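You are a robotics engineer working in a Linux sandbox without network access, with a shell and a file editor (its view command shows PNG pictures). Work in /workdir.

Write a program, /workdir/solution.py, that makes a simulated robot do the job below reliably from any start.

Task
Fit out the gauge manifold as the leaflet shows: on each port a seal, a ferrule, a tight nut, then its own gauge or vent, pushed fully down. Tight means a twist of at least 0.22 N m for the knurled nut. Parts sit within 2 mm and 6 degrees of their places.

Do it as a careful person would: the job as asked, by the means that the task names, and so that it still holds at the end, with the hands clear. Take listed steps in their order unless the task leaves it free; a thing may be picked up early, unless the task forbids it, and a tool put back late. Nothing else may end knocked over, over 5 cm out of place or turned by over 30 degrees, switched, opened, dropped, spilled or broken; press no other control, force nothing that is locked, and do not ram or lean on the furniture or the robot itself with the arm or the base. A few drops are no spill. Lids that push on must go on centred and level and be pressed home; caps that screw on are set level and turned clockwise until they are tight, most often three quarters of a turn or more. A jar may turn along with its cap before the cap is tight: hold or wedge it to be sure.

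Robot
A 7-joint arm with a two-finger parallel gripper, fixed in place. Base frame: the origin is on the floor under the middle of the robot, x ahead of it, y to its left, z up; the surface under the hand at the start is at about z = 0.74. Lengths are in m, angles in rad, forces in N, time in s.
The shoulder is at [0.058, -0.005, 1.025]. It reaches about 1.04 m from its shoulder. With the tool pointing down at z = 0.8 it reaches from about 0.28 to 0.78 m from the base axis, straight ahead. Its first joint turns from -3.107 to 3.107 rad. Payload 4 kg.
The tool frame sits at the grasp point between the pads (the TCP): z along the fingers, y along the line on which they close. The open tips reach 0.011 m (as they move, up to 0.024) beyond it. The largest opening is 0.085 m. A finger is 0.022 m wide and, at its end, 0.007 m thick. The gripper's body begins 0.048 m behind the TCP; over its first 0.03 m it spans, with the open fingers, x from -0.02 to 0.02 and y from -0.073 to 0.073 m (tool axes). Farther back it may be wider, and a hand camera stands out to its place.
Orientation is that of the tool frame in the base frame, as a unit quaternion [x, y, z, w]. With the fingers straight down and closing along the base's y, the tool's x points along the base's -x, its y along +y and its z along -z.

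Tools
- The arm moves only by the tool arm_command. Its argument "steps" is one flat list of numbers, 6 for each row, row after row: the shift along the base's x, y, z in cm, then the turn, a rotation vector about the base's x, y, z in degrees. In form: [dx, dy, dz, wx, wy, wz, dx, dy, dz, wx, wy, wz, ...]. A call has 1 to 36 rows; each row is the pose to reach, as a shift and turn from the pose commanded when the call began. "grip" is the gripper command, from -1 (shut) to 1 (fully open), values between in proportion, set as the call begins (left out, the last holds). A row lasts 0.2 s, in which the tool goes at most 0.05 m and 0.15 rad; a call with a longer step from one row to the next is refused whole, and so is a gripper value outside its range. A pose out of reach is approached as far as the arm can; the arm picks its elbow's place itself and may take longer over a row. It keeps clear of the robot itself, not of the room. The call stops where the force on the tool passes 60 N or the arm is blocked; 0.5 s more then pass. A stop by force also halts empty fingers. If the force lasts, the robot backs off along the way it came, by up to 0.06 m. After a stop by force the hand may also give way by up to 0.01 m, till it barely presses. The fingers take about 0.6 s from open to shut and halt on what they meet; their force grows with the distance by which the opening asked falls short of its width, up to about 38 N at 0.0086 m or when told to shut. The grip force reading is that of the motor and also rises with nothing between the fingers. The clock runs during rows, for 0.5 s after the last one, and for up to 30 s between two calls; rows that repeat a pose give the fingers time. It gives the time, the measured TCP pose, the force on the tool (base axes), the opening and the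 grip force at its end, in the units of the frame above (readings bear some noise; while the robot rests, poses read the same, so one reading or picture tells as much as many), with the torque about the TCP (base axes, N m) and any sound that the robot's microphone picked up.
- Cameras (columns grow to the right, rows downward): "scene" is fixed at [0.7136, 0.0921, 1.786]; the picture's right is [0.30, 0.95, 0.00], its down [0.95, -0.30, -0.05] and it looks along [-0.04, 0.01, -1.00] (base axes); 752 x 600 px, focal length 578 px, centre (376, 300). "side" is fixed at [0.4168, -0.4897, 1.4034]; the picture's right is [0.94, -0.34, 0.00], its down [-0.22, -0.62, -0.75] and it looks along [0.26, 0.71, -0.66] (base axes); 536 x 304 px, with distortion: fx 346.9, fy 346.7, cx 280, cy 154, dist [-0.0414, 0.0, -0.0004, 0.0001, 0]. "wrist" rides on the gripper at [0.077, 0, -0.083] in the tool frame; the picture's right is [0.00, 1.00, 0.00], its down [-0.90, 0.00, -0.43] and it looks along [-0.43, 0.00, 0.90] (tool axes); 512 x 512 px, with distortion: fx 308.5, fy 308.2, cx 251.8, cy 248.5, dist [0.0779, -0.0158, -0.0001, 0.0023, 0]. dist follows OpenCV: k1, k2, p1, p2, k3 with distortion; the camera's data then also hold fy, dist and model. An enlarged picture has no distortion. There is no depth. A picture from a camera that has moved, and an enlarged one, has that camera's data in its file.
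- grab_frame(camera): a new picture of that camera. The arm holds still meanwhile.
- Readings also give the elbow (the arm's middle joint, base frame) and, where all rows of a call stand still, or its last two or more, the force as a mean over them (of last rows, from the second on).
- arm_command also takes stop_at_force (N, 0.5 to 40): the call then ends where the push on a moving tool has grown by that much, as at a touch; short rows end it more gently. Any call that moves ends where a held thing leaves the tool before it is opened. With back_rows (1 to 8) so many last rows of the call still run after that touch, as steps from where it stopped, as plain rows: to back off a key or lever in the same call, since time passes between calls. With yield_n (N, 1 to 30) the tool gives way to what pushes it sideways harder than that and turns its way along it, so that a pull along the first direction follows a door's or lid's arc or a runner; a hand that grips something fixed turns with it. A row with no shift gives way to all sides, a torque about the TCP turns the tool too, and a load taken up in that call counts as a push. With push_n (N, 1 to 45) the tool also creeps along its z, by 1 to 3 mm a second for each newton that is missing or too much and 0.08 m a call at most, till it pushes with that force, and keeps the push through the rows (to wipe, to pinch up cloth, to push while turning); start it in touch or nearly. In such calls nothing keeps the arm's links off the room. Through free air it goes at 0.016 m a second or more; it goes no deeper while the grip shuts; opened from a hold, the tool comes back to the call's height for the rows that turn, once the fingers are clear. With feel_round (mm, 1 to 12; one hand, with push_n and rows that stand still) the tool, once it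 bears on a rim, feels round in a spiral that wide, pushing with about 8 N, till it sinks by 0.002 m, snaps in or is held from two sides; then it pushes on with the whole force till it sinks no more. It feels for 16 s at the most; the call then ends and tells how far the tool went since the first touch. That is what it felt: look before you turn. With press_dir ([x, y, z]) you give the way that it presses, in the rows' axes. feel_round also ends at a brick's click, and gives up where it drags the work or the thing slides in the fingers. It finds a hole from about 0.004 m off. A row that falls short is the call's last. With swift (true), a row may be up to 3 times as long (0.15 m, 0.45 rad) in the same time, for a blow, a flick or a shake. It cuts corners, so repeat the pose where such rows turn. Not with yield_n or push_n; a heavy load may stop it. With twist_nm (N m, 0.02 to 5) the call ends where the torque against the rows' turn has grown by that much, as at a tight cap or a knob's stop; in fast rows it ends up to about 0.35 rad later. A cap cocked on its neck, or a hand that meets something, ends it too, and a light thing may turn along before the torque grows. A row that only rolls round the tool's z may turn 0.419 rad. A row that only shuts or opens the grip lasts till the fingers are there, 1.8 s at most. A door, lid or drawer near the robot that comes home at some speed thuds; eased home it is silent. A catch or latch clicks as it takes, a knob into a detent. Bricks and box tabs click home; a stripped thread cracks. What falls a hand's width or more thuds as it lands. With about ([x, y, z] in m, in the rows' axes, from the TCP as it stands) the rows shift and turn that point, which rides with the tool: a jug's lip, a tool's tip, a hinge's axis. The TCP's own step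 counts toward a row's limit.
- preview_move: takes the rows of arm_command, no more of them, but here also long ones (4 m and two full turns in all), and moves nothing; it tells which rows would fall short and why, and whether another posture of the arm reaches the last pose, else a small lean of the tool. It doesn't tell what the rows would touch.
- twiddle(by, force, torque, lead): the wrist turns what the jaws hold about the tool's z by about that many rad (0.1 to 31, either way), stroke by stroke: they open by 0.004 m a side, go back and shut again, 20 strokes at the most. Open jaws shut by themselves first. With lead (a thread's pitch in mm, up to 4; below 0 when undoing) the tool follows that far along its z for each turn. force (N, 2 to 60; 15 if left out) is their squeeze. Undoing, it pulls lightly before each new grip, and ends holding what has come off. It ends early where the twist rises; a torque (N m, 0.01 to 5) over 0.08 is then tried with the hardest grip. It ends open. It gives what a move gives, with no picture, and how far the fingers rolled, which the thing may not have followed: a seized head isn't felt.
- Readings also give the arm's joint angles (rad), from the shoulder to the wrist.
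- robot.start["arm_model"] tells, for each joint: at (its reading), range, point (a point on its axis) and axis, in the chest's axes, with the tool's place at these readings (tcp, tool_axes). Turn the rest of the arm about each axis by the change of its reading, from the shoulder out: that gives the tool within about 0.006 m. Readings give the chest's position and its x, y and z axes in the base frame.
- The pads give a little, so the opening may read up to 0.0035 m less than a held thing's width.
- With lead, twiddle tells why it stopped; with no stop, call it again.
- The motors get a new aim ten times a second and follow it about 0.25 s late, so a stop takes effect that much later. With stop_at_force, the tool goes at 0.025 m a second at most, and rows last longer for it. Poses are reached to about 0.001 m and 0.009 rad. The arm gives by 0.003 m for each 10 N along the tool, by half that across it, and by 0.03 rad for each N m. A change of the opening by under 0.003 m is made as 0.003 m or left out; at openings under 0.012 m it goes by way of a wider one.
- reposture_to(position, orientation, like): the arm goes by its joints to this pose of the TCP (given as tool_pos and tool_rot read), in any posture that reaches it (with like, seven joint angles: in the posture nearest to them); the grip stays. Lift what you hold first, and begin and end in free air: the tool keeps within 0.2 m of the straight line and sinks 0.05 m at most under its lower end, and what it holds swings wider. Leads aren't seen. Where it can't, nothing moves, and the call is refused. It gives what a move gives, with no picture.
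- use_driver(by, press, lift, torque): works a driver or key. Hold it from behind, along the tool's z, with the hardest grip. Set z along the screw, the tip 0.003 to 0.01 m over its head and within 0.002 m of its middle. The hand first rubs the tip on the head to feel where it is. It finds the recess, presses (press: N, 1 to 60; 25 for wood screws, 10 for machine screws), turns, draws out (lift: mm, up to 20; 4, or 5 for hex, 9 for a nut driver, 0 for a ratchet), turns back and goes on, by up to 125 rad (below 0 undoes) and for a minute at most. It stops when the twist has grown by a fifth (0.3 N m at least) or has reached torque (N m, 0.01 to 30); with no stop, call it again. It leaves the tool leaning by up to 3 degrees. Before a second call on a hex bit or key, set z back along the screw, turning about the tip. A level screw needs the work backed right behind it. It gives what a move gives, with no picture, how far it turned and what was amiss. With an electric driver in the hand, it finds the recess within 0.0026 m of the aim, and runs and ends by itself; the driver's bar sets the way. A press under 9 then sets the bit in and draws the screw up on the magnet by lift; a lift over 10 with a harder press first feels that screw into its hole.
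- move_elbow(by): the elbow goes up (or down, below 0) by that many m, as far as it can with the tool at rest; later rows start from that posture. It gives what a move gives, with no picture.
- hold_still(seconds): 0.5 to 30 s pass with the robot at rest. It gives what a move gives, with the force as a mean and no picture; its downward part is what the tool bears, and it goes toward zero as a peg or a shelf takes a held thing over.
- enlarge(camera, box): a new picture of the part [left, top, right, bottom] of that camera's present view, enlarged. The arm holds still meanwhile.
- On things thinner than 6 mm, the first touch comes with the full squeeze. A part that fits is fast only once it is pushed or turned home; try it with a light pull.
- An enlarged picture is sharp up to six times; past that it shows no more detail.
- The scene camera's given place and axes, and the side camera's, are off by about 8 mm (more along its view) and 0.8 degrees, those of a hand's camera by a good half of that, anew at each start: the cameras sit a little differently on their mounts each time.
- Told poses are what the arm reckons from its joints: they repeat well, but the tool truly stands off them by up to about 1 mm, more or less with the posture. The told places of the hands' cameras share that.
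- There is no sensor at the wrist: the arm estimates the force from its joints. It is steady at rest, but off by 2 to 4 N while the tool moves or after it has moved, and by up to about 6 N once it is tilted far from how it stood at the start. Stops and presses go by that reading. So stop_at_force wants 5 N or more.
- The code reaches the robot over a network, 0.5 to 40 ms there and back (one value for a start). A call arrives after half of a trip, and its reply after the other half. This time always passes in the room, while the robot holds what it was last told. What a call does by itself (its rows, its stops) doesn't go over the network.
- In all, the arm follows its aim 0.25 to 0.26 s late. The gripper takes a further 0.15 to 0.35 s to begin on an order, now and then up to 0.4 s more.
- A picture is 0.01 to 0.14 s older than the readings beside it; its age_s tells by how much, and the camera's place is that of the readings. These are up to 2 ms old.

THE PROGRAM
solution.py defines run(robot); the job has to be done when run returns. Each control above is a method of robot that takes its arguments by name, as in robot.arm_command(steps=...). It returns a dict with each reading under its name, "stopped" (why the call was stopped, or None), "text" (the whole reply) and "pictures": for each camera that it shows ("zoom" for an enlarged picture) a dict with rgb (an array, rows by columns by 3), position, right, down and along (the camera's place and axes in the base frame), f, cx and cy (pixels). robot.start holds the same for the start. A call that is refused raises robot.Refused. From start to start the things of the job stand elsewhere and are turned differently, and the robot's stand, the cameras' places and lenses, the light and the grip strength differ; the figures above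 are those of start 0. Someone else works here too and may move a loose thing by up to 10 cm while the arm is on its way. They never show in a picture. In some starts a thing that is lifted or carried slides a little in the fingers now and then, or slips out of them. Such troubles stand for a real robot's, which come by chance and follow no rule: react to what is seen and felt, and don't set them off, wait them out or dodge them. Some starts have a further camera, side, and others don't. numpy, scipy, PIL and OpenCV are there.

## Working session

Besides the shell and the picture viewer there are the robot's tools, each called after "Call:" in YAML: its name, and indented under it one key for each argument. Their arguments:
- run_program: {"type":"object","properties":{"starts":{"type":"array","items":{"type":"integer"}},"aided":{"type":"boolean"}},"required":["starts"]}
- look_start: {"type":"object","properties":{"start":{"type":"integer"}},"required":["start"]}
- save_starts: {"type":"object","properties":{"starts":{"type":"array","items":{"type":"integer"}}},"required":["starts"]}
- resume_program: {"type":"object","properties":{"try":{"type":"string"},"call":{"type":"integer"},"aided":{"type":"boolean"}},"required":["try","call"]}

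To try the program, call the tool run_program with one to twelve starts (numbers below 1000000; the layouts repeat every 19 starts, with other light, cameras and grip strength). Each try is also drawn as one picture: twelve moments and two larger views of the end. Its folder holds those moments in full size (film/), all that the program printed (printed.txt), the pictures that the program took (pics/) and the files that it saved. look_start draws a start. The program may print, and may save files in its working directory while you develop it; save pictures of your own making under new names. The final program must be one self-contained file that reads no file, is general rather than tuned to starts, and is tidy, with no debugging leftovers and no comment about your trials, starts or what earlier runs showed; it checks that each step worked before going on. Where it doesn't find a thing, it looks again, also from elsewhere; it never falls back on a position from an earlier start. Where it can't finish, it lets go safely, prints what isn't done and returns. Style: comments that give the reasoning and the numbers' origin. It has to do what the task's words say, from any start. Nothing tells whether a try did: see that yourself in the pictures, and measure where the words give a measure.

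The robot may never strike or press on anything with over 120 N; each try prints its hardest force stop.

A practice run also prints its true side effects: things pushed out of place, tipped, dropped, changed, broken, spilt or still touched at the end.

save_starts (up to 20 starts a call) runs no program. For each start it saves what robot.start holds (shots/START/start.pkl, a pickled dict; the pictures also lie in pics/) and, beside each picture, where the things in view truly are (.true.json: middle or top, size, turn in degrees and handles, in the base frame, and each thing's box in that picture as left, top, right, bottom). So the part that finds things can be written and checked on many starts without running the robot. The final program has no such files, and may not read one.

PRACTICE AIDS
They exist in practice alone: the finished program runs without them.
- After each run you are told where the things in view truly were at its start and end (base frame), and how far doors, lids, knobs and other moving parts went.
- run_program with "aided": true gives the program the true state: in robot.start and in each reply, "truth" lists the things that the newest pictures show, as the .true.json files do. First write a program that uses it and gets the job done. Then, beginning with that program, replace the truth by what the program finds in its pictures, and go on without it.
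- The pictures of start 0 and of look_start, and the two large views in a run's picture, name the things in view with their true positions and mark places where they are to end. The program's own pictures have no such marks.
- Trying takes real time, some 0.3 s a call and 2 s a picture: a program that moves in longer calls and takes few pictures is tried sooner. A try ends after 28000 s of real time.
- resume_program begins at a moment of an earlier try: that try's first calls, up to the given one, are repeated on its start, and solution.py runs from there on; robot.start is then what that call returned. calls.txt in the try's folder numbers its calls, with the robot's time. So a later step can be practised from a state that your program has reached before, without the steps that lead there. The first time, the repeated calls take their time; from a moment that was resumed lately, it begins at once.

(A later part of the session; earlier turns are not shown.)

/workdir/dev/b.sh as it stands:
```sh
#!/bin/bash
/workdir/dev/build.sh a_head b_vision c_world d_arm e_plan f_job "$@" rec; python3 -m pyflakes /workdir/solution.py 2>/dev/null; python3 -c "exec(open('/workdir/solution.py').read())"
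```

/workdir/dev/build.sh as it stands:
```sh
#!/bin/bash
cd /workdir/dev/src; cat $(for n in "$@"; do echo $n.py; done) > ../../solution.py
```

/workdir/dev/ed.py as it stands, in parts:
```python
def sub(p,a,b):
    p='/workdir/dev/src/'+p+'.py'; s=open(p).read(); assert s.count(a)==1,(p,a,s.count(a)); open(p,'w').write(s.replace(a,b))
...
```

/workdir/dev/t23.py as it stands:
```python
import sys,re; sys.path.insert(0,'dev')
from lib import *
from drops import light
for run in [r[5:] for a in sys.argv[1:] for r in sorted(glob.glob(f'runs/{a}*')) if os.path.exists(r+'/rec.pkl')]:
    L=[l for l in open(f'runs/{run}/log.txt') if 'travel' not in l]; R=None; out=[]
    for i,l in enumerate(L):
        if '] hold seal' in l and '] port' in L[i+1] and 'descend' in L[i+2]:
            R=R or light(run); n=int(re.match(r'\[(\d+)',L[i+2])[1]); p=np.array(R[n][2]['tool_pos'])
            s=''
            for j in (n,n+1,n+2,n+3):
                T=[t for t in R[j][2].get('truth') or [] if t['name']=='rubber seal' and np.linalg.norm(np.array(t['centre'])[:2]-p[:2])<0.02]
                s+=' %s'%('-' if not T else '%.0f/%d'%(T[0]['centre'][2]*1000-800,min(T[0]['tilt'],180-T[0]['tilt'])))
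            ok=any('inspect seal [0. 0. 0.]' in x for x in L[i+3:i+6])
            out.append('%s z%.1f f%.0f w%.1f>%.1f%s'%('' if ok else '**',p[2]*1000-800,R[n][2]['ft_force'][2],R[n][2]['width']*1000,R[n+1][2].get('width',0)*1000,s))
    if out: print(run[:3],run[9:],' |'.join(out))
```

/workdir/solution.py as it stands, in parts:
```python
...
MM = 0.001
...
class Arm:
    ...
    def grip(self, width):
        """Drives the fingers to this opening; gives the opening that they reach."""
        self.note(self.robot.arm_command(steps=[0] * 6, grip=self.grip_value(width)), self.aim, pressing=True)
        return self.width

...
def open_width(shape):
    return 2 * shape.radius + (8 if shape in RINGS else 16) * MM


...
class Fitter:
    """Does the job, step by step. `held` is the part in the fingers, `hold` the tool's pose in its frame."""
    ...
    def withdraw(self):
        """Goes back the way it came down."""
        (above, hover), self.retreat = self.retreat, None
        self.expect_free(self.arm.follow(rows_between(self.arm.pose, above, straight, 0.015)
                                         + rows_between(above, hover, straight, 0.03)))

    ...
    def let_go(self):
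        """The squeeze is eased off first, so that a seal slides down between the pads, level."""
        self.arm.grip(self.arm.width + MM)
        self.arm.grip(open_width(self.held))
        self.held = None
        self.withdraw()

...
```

```bash
cd /workdir; cat dev/src/b_vision.py
```

```text
# ------------------------------------------------------------------------------------ vision

MAT_RGB = np.array([68, 130, 142])   # the teal mat in plain light; it serves as the grey card
CLEAR = 1.0                          # edge scores: 1.3 to 6 on a part, up to 0.6 beside it


class View:
    """A picture and its camera. `mount` corrects the camera's told place: a shift and a turn in
    its own axes. `gain` carries a colour balance over to a picture that shows little mat."""

    def __init__(self, picture, mount=np.zeros(6), gain=None):
        self.f = picture["f"]
        self.centre = np.array([picture["cx"], picture["cy"]]) - 0.5
        self.rgb = np.ascontiguousarray(picture["rgb"])
        u, _, vt = np.linalg.svd(np.array([picture["right"], picture["down"], picture["along"]]).T)
        self.told = Pose(np.array(picture["position"]), u @ vt)
        self.camera = self.told * Pose(mount[:3], turn(mount[3:]))
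        self.unseen = np.zeros(self.rgb.shape[:2], np.uint8)
        self.gain = self.balance() if gain is None else gain
        self.shares = {}

    def pixels(self, points):
        q = self.camera.local(points)
        return self.centre + self.f * q[..., :2] / np.maximum(q[..., 2:], MM)

    def on_plane(self, pixel, z):
        ray = self.camera.R @ np.append((np.asarray(pixel) - self.centre) / self.f, 1)
        return self.camera.p + ray * (z - self.camera.p[2]) / min(ray[2], -1e-6)

    def sample(self, image, points, beyond=0):
        at = self.pixels(points).astype(np.float32)
        rows = at.reshape(-1, at.shape[-2], 2)
        values = cv2.remap(image, rows, None, cv2.INTER_LINEAR, borderValue=beyond)
        return values.reshape(at.shape[:-1] + image.shape[2:])

    def cover(self, corners):
        """Marks what lies behind the convex body with these corners as unseen."""
        at = np.clip(self.pixels(corners), -2e4, 2e4).astype(np.int32)
        cv2.fillConvexPoly(self.unseen, cv2.convexHull(at), 1)
        self.shares.clear()

    def sees(self, points):
        return self.sample(self.unseen, np.atleast_2d(points), beyond=1) == 0

    def balance(self):
        h, s, v = cv2.split(cv2.cvtColor(self.rgb.astype(np.float32), cv2.COLOR_RGB2HSV))
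        mat = (h > 165) & (h < 205) & (s > 0.3) & (v > 60)
        return MAT_RGB / np.median(self.rgb[mat], 0) if mat.mean() > 0.02 else np.ones(3)

    @cached_property
    def even(self):
        return cv2.GaussianBlur((self.rgb * self.gain).astype(np.float32), (0, 0), 0.6)

    @cached_property
    def colours(self):
        """The colour class of each pixel, by hue (degrees), saturation and brightness."""
        h, s, v = cv2.split(cv2.cvtColor(self.even, cv2.COLOR_RGB2HSV))
        tinted = (s > 0.3) & (s * v > 20)
        return np.select([tinted & ((h < 14) | (h > 340)), tinted & (h > 22) & (h < 68),
                          tinted & (h > 95) & (h < 168), tinted & (h >= 168) & (h < 207),
                          tinted & (h >= 207) & (h < 245), tinted, v > 118],
                         [RED, YELLOW, GREEN, MAT, BLUE, OTHER, WHITE], DARK).astype(np.uint8)

    def share(self, colour, points):
        """How far the picture has this colour at each point, from 0 to 1."""
        if colour not in self.shares:
            mask = (self.colours == colour) & (self.unseen == 0)
            self.shares[colour] = cv2.GaussianBlur(mask.astype(np.float32), (0, 0), 1.0)
        return self.sample(self.shares[colour], points)

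    def amid_mat(self, point):
        """The parts lie on the mat. Beyond it stand other things, which may look like them."""
        return self.share(MAT, point + circle(0.05)).mean() > 0.1

    def blobs(self, colour, z, least):
        """Middles, on the plane at z, of patches of this colour of at least that area (m^2)."""
        mask = ((self.colours == colour) & (self.unseen == 0)).astype(np.uint8)
        _, _, stats, middles = cv2.connectedComponentsWithStats(mask)
        found = []
        for area, middle in zip(stats[1:, cv2.CC_STAT_AREA], middles[1:]):
            at = self.on_plane(middle, z)
            if area > 8 and least < area * (self.camera.local(at)[2] / self.f) ** 2 < 0.005:
                found.append(at)
        return found

    @cached_property
    def slopes(self):
        """Squared slopes (xx, xy, yy) summed over the colours, so that any contrast is an edge."""
        smooth = cv2.GaussianBlur(self.rgb.astype(np.float32), (0, 0), 1.2)
        gy, gx = np.gradient(smooth, axis=(0, 1))
        return np.stack([(gx * gx).sum(2), (gx * gy).sum(2), (gy * gy).sum(2)], 2)


def best_fit(score, points, pose, pivot, ways, finest=1 / 8):
    """Moves `points` of a body at `pose` to where `score` is highest; gives that pose and score.

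    `ways` lists (shift, turn about pivot, count): a step and how many of them are tried either
    way. The best of that grid is then polished with ever smaller steps."""
    steps = np.array([np.append(shift, rotvec) for shift, rotvec, _ in ways])
    arms = (pose(points) - pivot).astype(np.float32)

    def best_of(trials):
        scores = []
        for chunk in np.array_split(trials @ steps, 1 + len(trials) * len(points) // 300000):
            turned = arms @ turn(chunk[:, 3:]).transpose(0, 2, 1)
            scores.append(score(turned + pivot + chunk[:, None, :3]))
        scores = np.concatenate(scores)
        return trials[scores.argmax()], scores.max()

    x, value = best_of(lattice(*[range(-count, count + 1) for _, _, count in ways]))
    around, size = lattice(*[(0, -1, 1)] * len(ways)), 0.5
    for _ in range(40):
        better, value = best_of(x + size * around)
        size /= 2 if np.array_equal(better, x) else 1
        x = better
        if size < finest:
            break
    return pose.turned((x @ steps)[3:], pivot).shifted((x @ steps)[:3]), value


def slide(direction, step, count):
    return direction * step, np.zeros(3), count


def swing(axis, step, count):
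    return np.zeros(3), axis * step, count


def fit_colours(views, pattern, pose, pivot, ways):
    """Fits a pattern, a list of (points, colour, weight); the score is a mean over the views."""
    ends = np.cumsum([len(points) for points, _, _ in pattern])

    def score(trials):
        groups = np.split(trials, ends[:-1], axis=1)
        return sum(weight * view.share(colour, group).mean(1) for view in views
                   for group, (_, colour, weight) in zip(groups, pattern)) / len(views)

    return best_fit(score, np.vstack([points for points, _, _ in pattern]), pose, pivot, ways)


def fit_edges(view, edges, pose, pivot, ways):
    """Fits edges, given as points and directions. An edge scores by the root of the slope across
    it less that along it: strong contrasts don't dominate, and texture counts for nothing."""
    points, directions = edges
    seen = view.sees(pose(points))
    if seen.sum() < 30:
        return pose, 0.0
    points, directions = points[seen], directions[seen]
    tx, ty = unit(view.pixels(pose(points + directions * MM)) - view.pixels(pose(points))).T
    across = np.stack([ty * ty, -2 * tx * ty, tx * tx], 1).astype(np.float32)
    along = np.stack([tx * tx, 2 * tx * ty, ty * ty], 1).astype(np.float32)

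    def score(trials):
        slopes = view.sample(view.slopes, trials)
        root = [np.sqrt(np.sqrt(np.abs(np.einsum("knc,nc->kn", slopes, w)))) for w in (across, along)]
        return (root[0] - root[1]).mean(1)

    return best_fit(score, points, pose, pivot, ways, finest=1 / 32)


def fit_shape(view, shape, pose, ways, stretch=1.0):
    """Fits a part's edges; which of them show is settled anew once it is nearly found."""
    for these in (ways, [(shift, rotvec, 1) for shift, rotvec, _ in ways]):
        points, directions = shape.edges(pose.local(view.camera.p) / stretch)
        pose, score = fit_edges(view, (points * stretch, directions * stretch), pose, pose(points.mean(0)), these)
    return pose, score


def sight_lines(view, point):
    """Two directions across the line of sight to a point, and the one along it."""
    ray = unit(point - view.camera.p)
    up = unit(np.cross(view.camera.R[:, 0], ray))
    return np.cross(ray, up), up, ray


def sideways(step, count):
    return [slide(EAST, step, count), slide(NORTH, step, count)]


def frame_points(half_x, half_y, z, step=8):
    """Points round a rectangle; the arguments are in mm."""
    xs, ys = (np.linspace(-h, h, 2 + int(2 * h / step)) for h in (half_x, half_y))
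    return np.vstack([lattice(xs, [-half_y, half_y], [z]), lattice([-half_x, half_x], ys, [z])]) * MM


def on_leaflet(points):
    return points[:, :1] * EAST + points[:, 1:2] * LEAFLET_SLOPE + 0.15 * LEAFLET_SLOPE


# Each pattern has its colour just inside the body's rim, and lacks it just outside.
MANIFOLD_LOOK = [(frame_points(151, 19, 56), WHITE, 1), (frame_points(159, 27, 56), WHITE, -1),
                 (lattice([-179, -173], [-10, 0, 10], [52]) * MM, YELLOW, 0.3),
                 (lattice([-110, -88, 88, 110], [-58, -45, 45, 58], [6]) * MM, DARK, 0.3)]
RACK_LOOK = [(frame_points(61, 61, 30, 12), DARK, 0.5), (frame_points(25, 25, 30, 12), DARK, 0.5),
             (frame_points(69, 69, 30, 12), DARK, -0.6), (frame_points(85, 85, 0, 16), MAT, 0.3)]
BOARD_LOOK = [(frame_points(51, 51, 3, 12), WHITE, 0.6), (frame_points(10, 10, 3), WHITE, 0.4),
              (frame_points(59, 59, 3, 12), WHITE, -0.6), (frame_points(66, 66, 0, 16), MAT, 0.3)]
LEAFLET_LOOK = [(on_leaflet(frame_points(208, 146, 0, 16)), WHITE, 0.5),
                (on_leaflet(frame_points(218, 156, 0, 16)), WHITE, -0.3),
                (on_leaflet(lattice([-260, -240, -225, -216, 216, 225, 240, 260],
                                    [-140, -110, -80, -50], [0]) * MM), WHITE, -0.3),
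                (on_leaflet(lattice(np.linspace(-200, 200, 21), [-144, -130], [0]) * MM), WHITE, 0.5),
                (lattice(np.linspace(-200, 200, 21), [-5, -15], [0]) * MM, MAT, 0.4)]


def on_table(step, count, turn_step, turn_count):
    return sideways(step, count) + [swing(UP, turn_step, turn_count)]


def find_manifold(view, table):
    """Tries the bar at every heading from each yellow patch that could be its end cap."""
    fits = [fit_colours([view], MANIFOLD_LOOK, Pose.level(cap - END_CAP), cap,
                        on_table(5 * MM, 1, 3 * DEG, 60))
            for cap in view.blobs(YELLOW, table + END_CAP[2], 100e-6) if 0.25 < gap(cap, 0) < 1.1]
    pose, score = max(fits, key=lambda fit: fit[1], default=(None, 0))
    return pose if score > 0.85 else None


def find_square(views, look, near):
    """The rack or the seals' board, within 0.2 m of `near`."""
    pose, score = fit_colours(views, look, near, near.p, on_table(12 * MM, 17, 15 * DEG, 3))
    return fit_colours(views, look, pose, pose.p, on_table(3 * MM, 2, 3 * DEG, 3))


def fit_ridges(view, board):
    """The board is square; only the edges of its ridges tell which way round it lies."""
    points = lattice(np.linspace(-44, 44, 45), [-35.5, -24.5, 24.5, 35.5], [RIDGE_TOP / MM]) * MM
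    fits = [fit_edges(view, (points, np.tile(EAST, (len(points), 1))), board.turned(UP * quarter, board.p),
                      board.p, on_table(MM, 4, 1.5 * DEG, 3)) for quarter in (0, np.pi / 2)]
    log('ridges', [(round(p.yaw / DEG), round(float(s), 2)) for p, s in fits]) #DEV
    return max(fits, key=lambda fit: fit[1])


def follow_square(view, look, pose):
    """Where the rack or the board is now. It is sought anew only if its old place is in view and bare."""
    if view.share(MAT, pose(frame_points(45, 45, 0))).mean() < 0.1:
        nearby, score = fit_colours([view], look, pose, pose.p, on_table(3 * MM, 2, 3 * DEG, 1))
        return nearby if score > 1 and gap(nearby.p, pose.p) > 3 * MM else pose
    moved, score = find_square([view], look, pose)
    return moved if score > 0.8 else pose


def find_leaflet(views, near):
    return fit_colours(views, LEAFLET_LOOK, near, near.p, on_table(14 * MM, 12, 4 * DEG, 9))


def ring_contrast(view, shape):
    """An image in which this kind of ring is brighter than its hole and than its surroundings,
    and the difference that counts as full."""
    r, g, b = cv2.split(view.even)
    if shape is FERRULE:
        return np.maximum((r + g) / 2 - b, -10), 40   # else black on teal would pass for brass
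    if shape is NUT:
        return np.minimum(r, b), 45
    return -(g + b) / 2, 35


def find_rings(view, shape, foot_z, around, reach, least):
    """Level rings within `reach` of `around`, as (score, foot), the best first. The score is the
    share of 16 spokes along which the ring stands out, so a partly hidden one still counts."""
    step = 1.25 * MM
    count = int(reach / step) + 24
    ticks = np.arange(-count, count + 1) * step
    plane = lattice(around[0] + ticks, around[1] + ticks, [foot_z + shape.height])
    plane = plane.reshape(len(ticks), len(ticks), 3)
    image, full = ring_contrast(view, shape)
    flat = view.sample(np.where(view.unseen > 0, np.float32("nan"), image), plane, beyond=np.nan)
    inner, outer = shape.outline[:, 0].min(), shape.radius

    def at(offset):
        i, j = 24 + np.round(offset[:2] / step).astype(int)
        return flat[i:i + len(ticks) - 48, j:j + len(ticks) - 48]

    score = 0
    for spoke in circle(1, n=16):
        beside = np.maximum(at(spoke * (inner - 3.5 * MM)), at(spoke * (outer + 3.5 * MM)))
        score = score + np.nan_to_num(np.clip((at(spoke * (inner + outer) / 2) - beside) / full, -0.5, 1.5))
    score = cv2.GaussianBlur(score / 16, (0, 0), 0.7)
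    found = []
    while score.max() > least and len(found) < 8:
        i, j = np.unravel_index(score.argmax(), score.shape)
        found.append((score[i, j], plane[i + 24, j + 24] - UP * shape.height))
        cv2.circle(score, (int(j), int(i)), int(1.6 * outer / step), 0, -1)
    return found


def gauge_look(shape, pose, camera):
    """The colour pattern of a gauge: its faces, and a rim round them that lacks its colours. Small
    faces weigh by the root of their size, as it is they that tell standing from lying."""
    eye, up = pose.local(camera), pose.R[2]
    faces, rim = {}, []
    for (r0, z0), (r1, z1), finish in shape.stretches():
        length = np.hypot(r1 - r0, z1 - z0)
        count = max(1, round(length / (4 * MM)))
        for share in (np.arange(count) + 0.5) / count if finish != OTHER else ():
            r = r0 + share * (r1 - r0)
            ring = circle(r, z0 + share * (z1 - z0), max(5, int(1.5 * r / MM)))
            normal = (unit(ring * [1, 1, 0]) * (z1 - z0) - UP * (r1 - r0)) / length
            sight = unit(eye - ring)
            facing = np.sum(normal * sight, 1)
            shows = (facing > 0.35) & ~shape.hides(ring, eye)
            if finish in SHINE:
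                shows &= (2 * facing[:, None] * normal - sight) @ up > 0.4
            else:
                rim += [ring + 3.5 * MM * normal, ring + 7 * MM * normal]
            faces.setdefault(SHINE.get(finish, finish), []).extend(ring[shows])
    faces = {colour: np.array(points) for colour, points in faces.items() if len(points) > 2}
    rim = np.vstack(rim)
    rim = rim[~shape.hides(rim, eye) & ~shape.hides(rim, 2 * rim - eye)]
    rim = rim[::1 + len(rim) // 120]
    total = sum(np.sqrt(len(points)) for points in faces.values())
    return ([(points[::1 + len(points) // 90], colour, np.sqrt(len(points)) / total) for colour, points in faces.items()]
            + [(rim, colour, -1.0) for colour in {PAINT[shape], max(faces, key=lambda c: len(faces[c]))}])


def resting(shape, middle, table, lying_towards=None):
    """The pose of a gauge whose head is over `middle`: on its stem, or with its head that way."""
    if lying_towards is None:
        return Pose.level([middle[0], middle[1], table])
    # The vent's knob is too short to lie on, so it rests on knob and stem, head 6 degrees up.
    pitch = 84 * DEG if shape is VENT else 90 * DEG
    R = turn(UP * lying_towards) @ turn(NORTH * pitch)
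    return Pose(np.append(middle[:2], table + shape.radius) - R[:, 2] * shape.grip_at, R)


def fit_gauge(view, shape, pose, step, count):
    ways = sideways(step, count) if pose.axis[2] > 0.7 else on_table(step, count, 8 * DEG, 1)
    return fit_colours([view], gauge_look(shape, pose, view.camera.p), pose, pose(UP * shape.grip_at), ways)


def find_gauge(view, shape, table, allowed):
    """Tries the gauge standing and lying at each patch of its colour; gives (pose, score). Of a
    gauge that is partly hidden or seen at a flat angle, one can't tell whether it stands or lies."""
    def heads(colour, height, least):
        return [head for head in view.blobs(colour, table + height, least) if allowed(head)
                and unit(view.camera.p - head)[2] > 0.55 and view.sees(head + circle(shape.radius + 8 * MM)).all()]

    fits = [fit_gauge(view, shape, resting(shape, head, table), 4 * MM, 5)
            for colour in [PAINT[shape], DARK][:1 + (shape is THERMOCOUPLE)] for head in heads(colour, shape.grip_at, 150e-6)]
    fits += [fit_gauge(view, shape, resting(shape, head, table, towards), 5 * MM, 3)
             for head in heads(PAINT[shape], shape.radius, 300e-6) for towards in np.arange(12) * 30 * DEG]
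    pose, score = max(fits, key=lambda fit: fit[1], default=(None, 0))
    if score < 0.3 or view.sees(part_corners(shape, pose)).mean() < 0.85:
        return None, 0
    return fit_gauge(view, shape, pose, 2 * MM, 1)


def upended(view, pose):
    """Whether a nut there shows its open side."""
    up, down = (fit_shape(view, shape, pose, sideways(0.6 * MM, 10))[1] for shape in (NUT, UPENDED_NUT))
    log('polarity', up, down) #DEV
    return down > max(up, CLEAR)


def ring_patches(view, shape):
    """The rectangle round each whole patch of such a ring's colour: its middle, and half of each side."""
    red, green, blue = cv2.split(view.even)
    if shape is FERRULE:
        mask = view.colours == YELLOW
    elif shape is NUT:   # darker grey is shadow
        mask = np.isin(view.colours, (WHITE, DARK)) & (green > 60)
    else:   # the seal's brown, about (60, 41, 34), shows only in enlargements
        mask = (red > 1.15 * green) & (red < 2.4 * green) & (blue > 0.6 * green) & (green < 90)
        mask = cv2.medianBlur(mask.astype(np.uint8), 5) > 0
    mask &= cv2.dilate(view.unseen, np.ones((5, 5), np.uint8)) == 0
    contours, _ = cv2.findContours(mask.astype(np.uint8), cv2.RETR_LIST, cv2.CHAIN_APPROX_SIMPLE)
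    boxes = [cv2.boxPoints(cv2.minAreaRect(contour)) for contour in contours
             if cv2.contourArea(contour, True) < -25 and 0 < contour.min() and contour.max() < len(mask) - 1]
    return [(box.mean(0), (box[1] - box[0]) / 2, (box[2] - box[1]) / 2) for box in boxes]


def find_on_port(view, shape, home):
    """The pose of such a part on the port, at or near `home`, or None. The rims of a port pass for
    a part's edges, so its colour has to show first; a nut is known by hiding the brass."""
    if shape in GAUGES:   # one that has caught on the seal stands 14 mm high
        pose, score = fit_gauge(view, shape, home.shifted(UP * 7 * MM), 2 * MM, 3)
        log('colour', score) #DEV
        return fit_shape(view, shape, pose, sideways(0.8 * MM, 4) + [slide(UP, 2 * MM, 4)])[0] if score > 0.5 else None
    if shape is NUT:
        pose, score = fit_shape(view, shape, home, sideways(0.6 * MM, 14))
        brass = view.share(YELLOW, pose(circle(12.5 * MM, NUT.height))).mean()
        return pose if score > CLEAR and brass < 0.2 else None
    if shape is SEAL:   # black against the steel rim: all round the ledge and not in the bore, if it lies flat
        green, middle = view.even[..., 1], home(UP * SEAL.grip_at)
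        rim = np.median(view.sample(green, middle + circle(15.6 * MM, 5 * MM)))
        ledge, bore = (view.sample(green, middle + circle(r * MM)) < 0.45 * rim for r in (12, 7.5))
        log('seal', ledge.mean(), bore.mean()) #DEV
        if ledge.mean() > 0.95 and bore.mean() < 0.05:
            return home
        return home.shifted(UP * 6 * MM) if ledge.mean() + bore.mean() > 0.1 else None
    rings = find_rings(view, shape, home.p[2], home.p, 0.016, 0.6)
    return fit_shape(view, shape, Pose.level(rings[0][1]), sideways(0.4 * MM, 4))[0] if rings else None
```

```bash
cd /workdir; cat dev/src/c_world.py; cat dev/calls.py dev/sum.py; ls runs | tail -30
```

```text
# ------------------------------------------------------------------------------------- bench

def block(pose, centre, half, top, rounding=0.0, owner=None):
    """An obstacle as seen from above: a rectangle with rounded corners, solid from `top` down.
    `centre` and `half` (mm) are in the frame `pose`; `top` (mm) is over its origin."""
    x, y, _ = pose(np.append(centre, 0) * MM)
    return (x, y, pose.yaw, half[0] * MM, half[1] * MM, rounding * MM, pose.p[2] + top * MM), owner


def box_corners(pose, low, high):
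    return pose(lattice(*zip(low, high)) * MM)


def part_corners(shape, pose):
    return pose(np.vstack([circle(r + MM, z, 12) for r, z in shape.outline]))


class Bench:
    """What is known of the table: the furniture, the loose parts and what each port holds."""

    def __init__(self, manifold):
        self.manifold = manifold
        self.ports = list(manifold(PORT_FEET))
        self.rack = self.board = self.leaflet = None
        self.spots = np.empty((0, 3))   # places on the mat, in easy reach, where a part could be set aside
        self.things = []
        self.fitted = [[] for _ in PORT_FEET]

    @property
    def table(self):
        return self.manifold.p[2]

    def loose(self, shape):
        return [thing for thing in self.things if thing.shape is shape]

    def wanted(self, shape):
        """How many parts of this kind are not yet on the manifold."""
        return (len(self.ports) if shape in RINGS else 1) - sum(shape in f for f in self.fitted)

    def missing(self):
        """The kind of each part that is neither on the manifold nor known to lie somewhere."""
        return [shape for shape in GAUGES + RINGS for _ in range(self.wanted(shape) - len(self.loose(shape)))]

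    def part_blocks(self, thing):
        """Gauges stand on thin stems and fall at a touch, so they get 3 mm more room."""
        shape, pose = thing.shape, thing.pose
        size, tall = shape.radius / MM, shape.height / MM
        if shape in RINGS:
            return [block(pose, (0, 0), (0, 0), 2 * size if thing.askew else tall, size, thing)]
        if thing.upright:
            shoulder = max(z for r, z in shape.outline if r > 0.012) / MM
            return [block(pose, (0, 0), (0, 0), shoulder + 3, size + 3, thing),
                    block(pose, (0, 0), (0, 0), tall + 3, 10, thing)]
        along = Pose.level([*pose.p[:2], self.table], heading(pose.axis))
        return [block(along, (21, 0), (21, 10), size + 11, 1, thing),
                block(along, ((tall + 42) / 2, 0), ((tall - 42) / 2, size), 2 * size, 1, thing)]

    def blocks(self):
        """All obstacles, each with the loose thing or the port that it belongs to, if any."""
        m = self.manifold
        found = [block(m, (0, 0), (155, 22.5), BAR_TOP / MM), block(m, (-169, 0), (14, 22.5), 56)]
        for x in (-99, 99):   # the brackets, and their bolt heads
            found += [block(m, (x, 0), (16, 64), 6), block(m, (x, 0), (0, 53), 12, 6)]
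        for i, (foot, fitted) in enumerate(zip(self.ports, self.fitted)):
            at, top = Pose.level(foot), (35, 20.5) if NUT in fitted else (27 if FERRULE in fitted else 20, 17)
            found.append(block(at, (0, 0), (0, 0), *top, owner=i))
            found += [b for shape in fitted if shape in GAUGES
                      for b in ((row, i) for row, _ in self.part_blocks(Thing(shape, at)))]
        if self.rack:
            found.append(block(self.rack, (0, 0), (65, 65), 32, 2))
        if self.board:
            found.append(block(self.board, (0, 0), (55, 55), 6, 1))
            found += [block(self.board, (0, y), (46, 6), 15, owner=self.board) for y in (-30, 30)]
        if self.leaflet:   # its slope as a flight of steps, with 12 mm to spare: it stands loose
            for y, z in np.linspace(0, 300, 16)[1:, None] * LEAFLET_SLOPE[1:]:
                found.append(block(self.leaflet, (0, y + 15), (215, 22), z + 5, 12))
        return found + [b for thing in self.things for b in self.part_blocks(thing)]

    def clearance(self, points, radii=0.0, ignore=()):
        """The least distance of spheres (..., n, 3) from the obstacles; below 0 they overlap."""
        rows = np.array([row for row, owner in self.blocks() if owner is None or owner not in ignore], np.float32)
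        points = points.astype(np.float32)
        least = np.full(points.shape[:-2], np.inf)
        low, high = (f(points.reshape(-1, 3), 0) for f in (np.min, np.max))
        for x, y, yaw, half_x, half_y, rounding, top in rows:
            size = np.hypot(half_x, half_y) + rounding + np.max(radii) + 0.03
            if top < low[2] - np.max(radii) - 0.03 or np.any(np.maximum(low[:2] - (x, y), (x, y) - high[:2]) > size):
                continue
            dx, dy = points[..., 0] - x, points[..., 1] - y
            u = np.abs(dx * np.cos(yaw) + dy * np.sin(yaw)) - half_x
            v = np.abs(dy * np.cos(yaw) - dx * np.sin(yaw)) - half_y
            side = np.hypot(np.maximum(u, 0), np.maximum(v, 0)) + np.minimum(np.maximum(u, v), 0) - rounding
            over = points[..., 2] - top
            distance = np.hypot(np.maximum(side, 0), np.maximum(over, 0)) + np.minimum(np.maximum(side, over), 0)
            least = np.minimum(least, (distance - radii).min(-1))
        return least

    def in_sight(self, thing, eye):
        """Whether most of the part's top shows from there."""
        rim = thing.pose(circle(thing.shape.radius, thing.shape.height, 12))
        lines = rim[:, None] + (eye - rim)[:, None] * np.linspace(0.03, 1, 40)[:, None]
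        return np.mean(self.clearance(lines, ignore=[thing]) > 0) > 0.8

    def may_hold_part(self, point, on_bar=False):
        """On or hard by the mat, off the manifold and this side of the leaflet."""
        x, y, _ = self.manifold.local(point)
        if abs(x) > MAT_END + 0.05 or not -0.35 < y < MAT_FRONT + 0.03 or (-0.19 < x < 0.16 and abs(y) < 0.028 and not on_bar):
            return False
        if self.leaflet is None:
            return True
        x, y, _ = self.leaflet.local(point)
        return y < 0 or (abs(x) > 0.22 and y < 0.12)

    def free_seats(self, shape, lying=False):
        """The roomiest places for setting a part aside; lying, for each of four ways that it may point."""
        chosen, level = [], self.table + MM * (shape is SEAL)   # the tips stand out under a seal
        for way in np.array([180, 90, -90, 0]) * DEG if lying else [None]:
            seats = [resting(shape, spot, level, bearing(spot) + way if lying else None) for spot in self.spots]
            rooms = self.clearance(np.array([part_corners(shape, seat) for seat in seats])) if seats else []
            apart = []
            for i in np.argsort(rooms)[::-1]:
                if rooms[i] > 15 * MM and all(gap(seats[i].p, other.p) > 0.07 for other in apart):
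                    apart.append(seats[i])
            chosen += enumerate(apart[:4])
        return [seat for _, seat in sorted(chosen, key=lambda ranked: ranked[0])]

    def cover_furniture(self, view, like=None):
        """Covers all of it, or only what could pass for that kind of ring."""
        grey = like in (None, NUT)
        view.cover(box_corners(self.manifold, (-184, -21, 14), (-166, 21, 56)))
        for foot, fitted in zip(self.ports, self.fitted):
            if grey or like in fitted:
                radius, top = (21, 31) if grey else (16, 27)
                view.cover(foot + np.vstack([circle(radius * MM, z * MM, 12) for z in (10, top)]))
            for shape in set(fitted) & set(GAUGES):
                view.cover(part_corners(shape, Pose.level(foot)))
        if grey:
            view.cover(box_corners(self.manifold, (-184, -23, 0), (156, 23, 55)))
        if grey and self.rack:
            view.cover(box_corners(self.rack, (-67, -67, 0), (67, 67, 31)))
        if like is NUT:
            for x, y in lattice([-99, 99], [-1, 1]):
                view.cover(box_corners(self.manifold, (x - 17, y * 24, 0), (x + 17, y * 65, 8)))
            if self.board:
                view.cover(box_corners(self.board, (-57, -57, 0), (57, 57, 7)))
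        if self.leaflet:
            face = self.leaflet(on_leaflet(frame_points(215, 152, 0, 10)))
            face = face[view.camera.local(face)[:, 2] > 0.02]
            if len(face):
                view.cover(face)

    def on_board(self, point):
        return self.board is not None and np.abs(self.board.local(point)[:2]).max() < 0.05

    def spot(self, view):
        """The loose parts in a picture."""
        found = []
        view.cover(box_corners(self.manifold, (-184, -21, 14), (-168, 21, 55)))   # the cap is as yellow as the vent
        for shape in GAUGES:
            if self.wanted(shape):
                pose, score = find_gauge(view, shape, self.table, self.may_hold_part)
                # A gauge scores 0.63 to 0.9, and a ferrule up to 0.6 as the vent's knob.
                if score > (0.68 if shape is VENT else 0.55) and view.amid_mat(pose.p):
                    found.append(Thing(shape, pose, score))
        self.cover_furniture(view)
        for thing in found:
            view.cover(part_corners(thing.shape, thing.pose))
        centre = view.on_plane(np.array(view.rgb.shape[1::-1]) / 2, self.table)
        reach = min(0.55, np.linalg.norm(centre - view.camera.p) * max(view.rgb.shape) / 2 / view.f * 1.2)
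        # Nuts stand out best, and a ferrule's shadow can pass for a seal: hence order and limits.
        for shape, least in ((NUT, 0.8), (FERRULE, 0.55), (SEAL, 0.8)):
            if not self.wanted(shape):
                continue
            rings = [ring for ring in find_rings(view, shape, self.table, centre, reach, least)
                     if not self.on_board(ring[1]) and view.amid_mat(ring[1])]
            if shape is SEAL:   # holes and shadows are dark rings too, so it has to lie on bare mat
                rings = [ring for ring in rings if view.share(MAT, ring[1] + circle(0.02)).mean() > 0.4]
                if self.board:
                    rings += [ring for ring in find_rings(view, shape, self.table + RIDGE_TOP, self.board.p, 0.06, 0.6)
                              if self.on_board(ring[1])]
            found += [Thing(shape, Pose.level(foot), score) for score, foot in rings if self.may_hold_part(foot)
                      and all(gap(foot, other.middle) > 0.02 for other in found if other.shape in RINGS)]
        for thing in found:   # a seal beside the ridges is not as high as it was taken to be
            if thing.shape is SEAL and self.on_board(thing.middle):
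                thing.askew = abs(abs(self.board.local(thing.middle)[1]) - RIDGE_Y) > 8 * MM
        return found

    def glimpses(self, view):
        """Where the paint of a missing gauge shows in a picture that has been taken in."""
        return [point for shape in GAUGES if shape in self.missing()
                for point in view.blobs(PAINT[shape], self.table + shape.radius, 150e-6)
                if self.may_hold_part(point) and view.amid_mat(point) and all(gap(point, t.middle) > 0.02 for t in self.things)]

    def strays(self, view, shape):
        """Patches of a ring's colour and size in an enlargement that nothing known accounts for."""
        self.cover_furniture(view, like=shape)
        for thing in self.things:
            if shape is not SEAL or thing.shape in (SEAL, THERMAL):   # red in the shade is brown
                view.cover(part_corners(thing.shape, thing.pose))
        found = []
        for pixel, *sides in ring_patches(view, shape):
            # It rests on the first thing that the line of sight meets.
            line = np.linspace(view.camera.p, view.on_plane(pixel, self.table), 300)
            z = line[np.append(self.clearance(line[:-1, None], ignore=self.things) < 0, True).argmax(), 2]
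            middle = view.on_plane(pixel, z + shape.radius / 2)
            short, long = sorted((view.on_plane(pixel + side, middle[2]) - middle for side in sides), key=np.linalg.norm)
            narrow, wide = np.linalg.norm([short, long], axis=1)
            if (abs(wide / shape.radius - 1) < 0.24 and narrow > 0.3 * shape.height and self.may_hold_part(middle, on_bar=True)
                    and (shape is not NUT or view.share(MAT, middle + circle(0.03)).mean() > 0.3)):   # much else is grey
                found.append(Thing(shape, Pose.level([*middle[:2], z], heading(long)), askew=True, steep=narrow < 0.8 * wide))
        log('strays', shape.name, [(t.pose.p, round(t.pose.yaw / DEG), t.steep) for t in found]) #DEV
        return found

    def update(self, view):
        """Takes in a picture. A part is struck off only where bare mat or board shows in its place."""
        self.rack = self.rack and follow_square(view, RACK_LOOK, self.rack)
        self.board = self.board and follow_square(view, BOARD_LOOK, self.board)
        found = self.spot(view)
        gone = [old for old in self.things if view.share(WHITE if self.on_board(old.middle) else MAT, old.pose(
            circle(0.85 * old.shape.radius, old.shape.grip_at, 16))).mean() > 0.85]
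        doubted = [old for old in self.things if old.askew]
        self.things = [thing for thing in self.things if thing not in gone]
        for new in found:
            new.askew |= any(old.shape is new.shape and gap(new.middle, old.middle) < 0.02 for old in doubted)
            twins = [old for old in self.loose(new.shape) if new.shape in GAUGES or gap(new.middle, old.middle) < 0.02]
            if all(gap(new.middle, old.middle) < 0.02 or new.score > 0.9 * old.score for old in twins):
                self.things = [thing for thing in self.things if thing not in twins] + [new]
        for old in gone:   # a ring that has not turned up elsewhere may be standing there on its side
            if old.shape in RINGS and old.shape in self.missing():
                self.things.append(replace(old, askew=True))
        log('things', ' '.join('%s%s(%.3f %.3f %.2f)' % (t.shape.name[:7], '_ASKEW' if t.askew else '' if t.upright else '_LYING', *t.middle[:2], t.score) for t in self.things)) #DEV
import sys; sys.path.insert(0,'dev')
from drops import *
R=light(sys.argv[1])
for i in range(int(sys.argv[2]),int(sys.argv[3])+1):
    n,kw,o=R[i]
    if n=='enlarge': print(i,n); continue
    st=np.array(kw.get('steps',[0]*6)).reshape(-1,6)
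    print(i,n,len(st),st[-1].round(1),{k:v for k,v in kw.items() if k not in('steps','like','orientation')},'t',o.get('time_s'),o.get('tool_pos'),'w',o.get('width'),'F',o.get('ft_force'),'q',np.round(o.get('joint angles',0),2),(o.get('stopped') or o.get('refused') or '')[:60])
    if len(sys.argv)>4: print(st.round(2)); print(o['text'][-500:])
import sys,re,glob
for d in sorted(glob.glob(f'/workdir/runs/{sys.argv[1]}_*'),key=lambda s:int(s.split('start')[1])):
    try: L=open(d+'/log.txt').read().split('\n')
    except: continue
    P=open(d+'/printed.txt').read().strip().split('\n')
    print('##',d.split('/')[-1],'|'.join(P[-3:])[-200:],'grip',max([float(l.split()[3]) for l in L if '] grip' in l] or [0]))
    step=''
    for l in L:
        if '=====' in l: step=l.split('=====')[1]
        elif 'TROUBLE' in l or 'righting' in l or '] search' in l or '] pinch' in l or 'resync' in l or 'set aside' in l or 'push felt' in l or '] feel' in l or 'tight False' in l or 'tight None' in l or re.search('inspect .* None',l): print('  ',step,l[:110])
046_start69
047_start65
048_start69
049_start62
050_start69
051_start109
051_start110
051_start111
051_start112
051_start113
051_start114
051_start115
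051_start116
051_start117
051_start118
051_start119
051_start120
052_start109
053_start121
053_start122
053_start123
053_start124
053_start125
053_start126
053_start127
053_start128
053_start129
053_start130
053_start131
053_start132
```

```bash
cd /workdir; python3 dev/t23.py 053; python3 dev/calls.py 053_start130 66 72
```

```text
053 121  z40.4 f2 w13.2>14.3 20/0 11/0 11/0 11/0 | z40.4 f3 w13.2>14.3 20/1 11/0 11/0 11/0 | z40.5 f1 w13.2>14.8 18/0 11/0 11/0 11/0 | z40.8 f1 w13.2>14.3 19/0 11/0 11/0 11/0
053 122  z41.3 f-0 w13.1>14.4 20/1 11/0 11/0 11/0 | z41.2 f0 w13.1>14.4 19/2 11/0 11/0 11/0 | z41.2 f1 w13.1>14.4 19/2 11/0 11/0 11/0 | z41.1 f0 w13.1>14.1 19/1 11/0 11/0 11/0
053 123  z40.5 f0 w13.3>14.0 19/0 11/0 11/0 11/0 | z40.7 f1 w13.3>14.0 18/1 11/0 11/0 11/0 | z40.8 f0 w13.3>14.0 19/0 11/0 11/0 11/0 | z40.4 f0 w13.3>13.7 18/0 11/0 11/0 11/0
053 124  z39.6 f2 w13.2>14.0 20/1 11/0 11/0 11/0 | z39.9 f0 w13.2>14.0 19/0 11/0 11/0 11/0 | z40.3 f0 w13.2>14.3 20/2 11/0 11/0 11/0 | z39.7 f1 w13.2>14.0 20/0 11/0 11/0 11/0
053 125  z40.7 f0 w13.2>14.1 19/0 11/0 11/0 11/0 | z40.5 f1 w13.2>14.1 19/0 11/0 11/0 11/0 | z40.2 f-1 w13.2>14.1 19/0 11/0 11/0 11/0 | z40.6 f-0 w13.2>14.3 19/0 11/0 11/0 11/0
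053 126  z40.2 f2 w13.3>14.3 19/1 11/0 11/0 11/0 | z41.0 f1 w13.3>14.0 19/1 11/0 11/0 11/0 | z41.2 f1 w13.3>14.3 19/0 11/0 11/0 11/0 | z41.2 f2 w13.3>14.3 19/0 11/0 11/0 11/0
053 127  z41.3 f-0 w13.2>14.4 19/0 10/0 11/0 11/0 | z41.3 f1 w13.2>14.4 20/0 11/0 11/0 11/0 | z41.2 f0 w13.2>14.4 20/1 11/0 11/0 11/0 | z40.9 f-0 w13.2>14.4 19/0 11/0 11/0 11/0
053 128  z40.8 f1 w13.3>14.0 19/2 11/0 11/0 11/0 | z40.8 f2 w12.7>13.7 19/2 11/0 11/0 11/0 | z40.8 f1 w12.7>13.7 19/2 11/0 11/0 11/0 | z40.8 f1 w12.7>13.3 20/2 11/0 11/0 11/0
053 129  z41.6 f-1 w13.3>14.0 18/2 11/0 11/0 11/0 | z41.1 f0 w13.3>14.0 19/1 11/0 11/0 11/0 | z41.2 f0 w13.0>13.7 18/2 11/0 11/0 11/0 | z41.7 f-1 w13.0>13.7 19/1 11/0 11/0 11/0
053 130  z41.1 f-0 w13.2>14.0 19/1 11/0 11/0 11/0 | z41.1 f-2 w12.8>22.0 19/0 11/0 11/0 11/0 | z41.1 f-1 w12.8>14.0 19/0 11/0 11/0 11/0 | z40.8 f0 w12.8>14.0 18/2 11/0 11/0 11/0
053 131  z40.2 f3 w12.8>13.9 19/0 11/0 11/0 11/0 | z40.5 f0 w12.8>13.9 19/0 11/0 11/0 11/0 | z40.5 f0 w12.8>13.6 19/2 11/0 11/0 11/0 | z40.7 f0 w12.8>13.9 18/0 11/0 11/0 11/0
053 132  z40.9 f0 w13.2>13.9 19/1 11/0 11/0 11/0 | z40.9 f1 w13.2>14.5 19/2 11/0 11/0 11/0 | z40.9 f1 w13.2>13.9 20/2 11/0 11/0 11/0 | z41.4 f0 w12.9>13.9 19/2 11/0 11/0 11/0
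66 enlarge
67 arm_command 7 [ 3.4  2.1 -3.8  0.1  0.1 -1.4] {} t 111.4 [0.6351, 0.1695, 0.8626] w 0.0128 F [-0.7, 0.3, -1.2] q [ 0.21  0.85 -0.15  1.16  0.12  1.14  0.16] 
68 arm_command 14 [-0.   0.  -2.2  0.   0.  -0. ] {'stop_at_force': 7} t 114.7 [0.6343, 0.1695, 0.8411] w 0.0128 F [1.1, -2.0, -2.0] q [ 0.21  0.87 -0.14  1.19  0.13  1.09  0.16] 
69 arm_command 1 [0 0 0 0 0 0] {'grip': -0.6752941176470588} t 115.6 [0.6331, 0.1696, 0.8414] w 0.022 F [0.5, -2.3, -1.1] q [ 0.22  0.87 -0.15  1.19  0.13  1.09  0.16] stopped in row 1: the force on the tool passed its limit at 
70 arm_command 1 [0 0 0 0 0 0] {'grip': -0.15294117647058825} t 116.7 [0.6332, 0.1696, 0.8424] w 0.036 F [1.1, -0.6, -0.3] q [ 0.22  0.87 -0.15  1.19  0.13  1.09  0.16] 
71 arm_command 7 [ 0.2 -0.   6.   0.  -0.1 -0.1] {} t 118.6 [0.6346, 0.1692, 0.9016] w 0.036 F [-0.3, -0.9, -3.8] q [ 0.21  0.81 -0.15  1.11  0.12  1.23  0.17] 
72 arm_command 6 [ -2.5  -0.8  -0.3   7.9 -18.3 -13.5] {} t 120.3 [0.6105, 0.1613, 0.8986] w 0.036 F [1.6, 0.4, -1.3] q [ 0.22  0.56 -0.09  1.68  0.1   0.56 -0.08] 
```

```bash
cd /workdir; python3 - <<'E'
import sys; sys.path.insert(0,'dev')
from ed import *
sub('f_job','self.arm.grip(self.arm.width + MM)\n','self.arm.grip(self.arm.width + 3.5 * MM)   # the gripper makes no smaller step directly\n') if False else None
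E
cat dev/ed.py; cat > dev/src/x16.py <<'E'

def _let_go(self):
    self.arm.grip(self.arm.width + 3.5 * MM)
    self.arm.grip(open_width(self.held))
    self.held = None
    self.withdraw()
Fitter.let_go = _let_go
E
dev/b.sh x13 x16; tail -80 solution.py | head -20
```

```text
def sub(p,a,b):
    p='/workdir/dev/src/'+p+'.py'; s=open(p).read(); assert s.count(a)==1,(p,a,s.count(a)); open(p,'w').write(s.replace(a,b))
def span(p,a,z,b):
    p='/workdir/dev/src/'+p+'.py'; s=open(p).read(); assert s.count(a)==1,(p,a,s.count(a)); i=s.index(a); j=s.index(z,i) if z else len(s); open(p,'w').write(s[:i]+b+s[j:])
        left = [getattr(step, "name", step) for step in steps if (step, port) not in fitter.done]
        if left:
            print(f"Not done on port {port + 1} from the end cap:", ", ".join(left))

def _work(self):
    if self.bench is None:
        self.find_bench(); self.calibrate(); self.survey(); self.search()
    for port in range(4): self.do(SEAL, port)
Fitter.work = _work

def _let_go(self):
    self.arm.grip(self.arm.width + 3.5 * MM)
    self.arm.grip(open_width(self.held))
    self.held = None
    self.withdraw()
Fitter.let_go = _let_go

# ---- development only: record every call
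_LOG=None
def log(*a):
```

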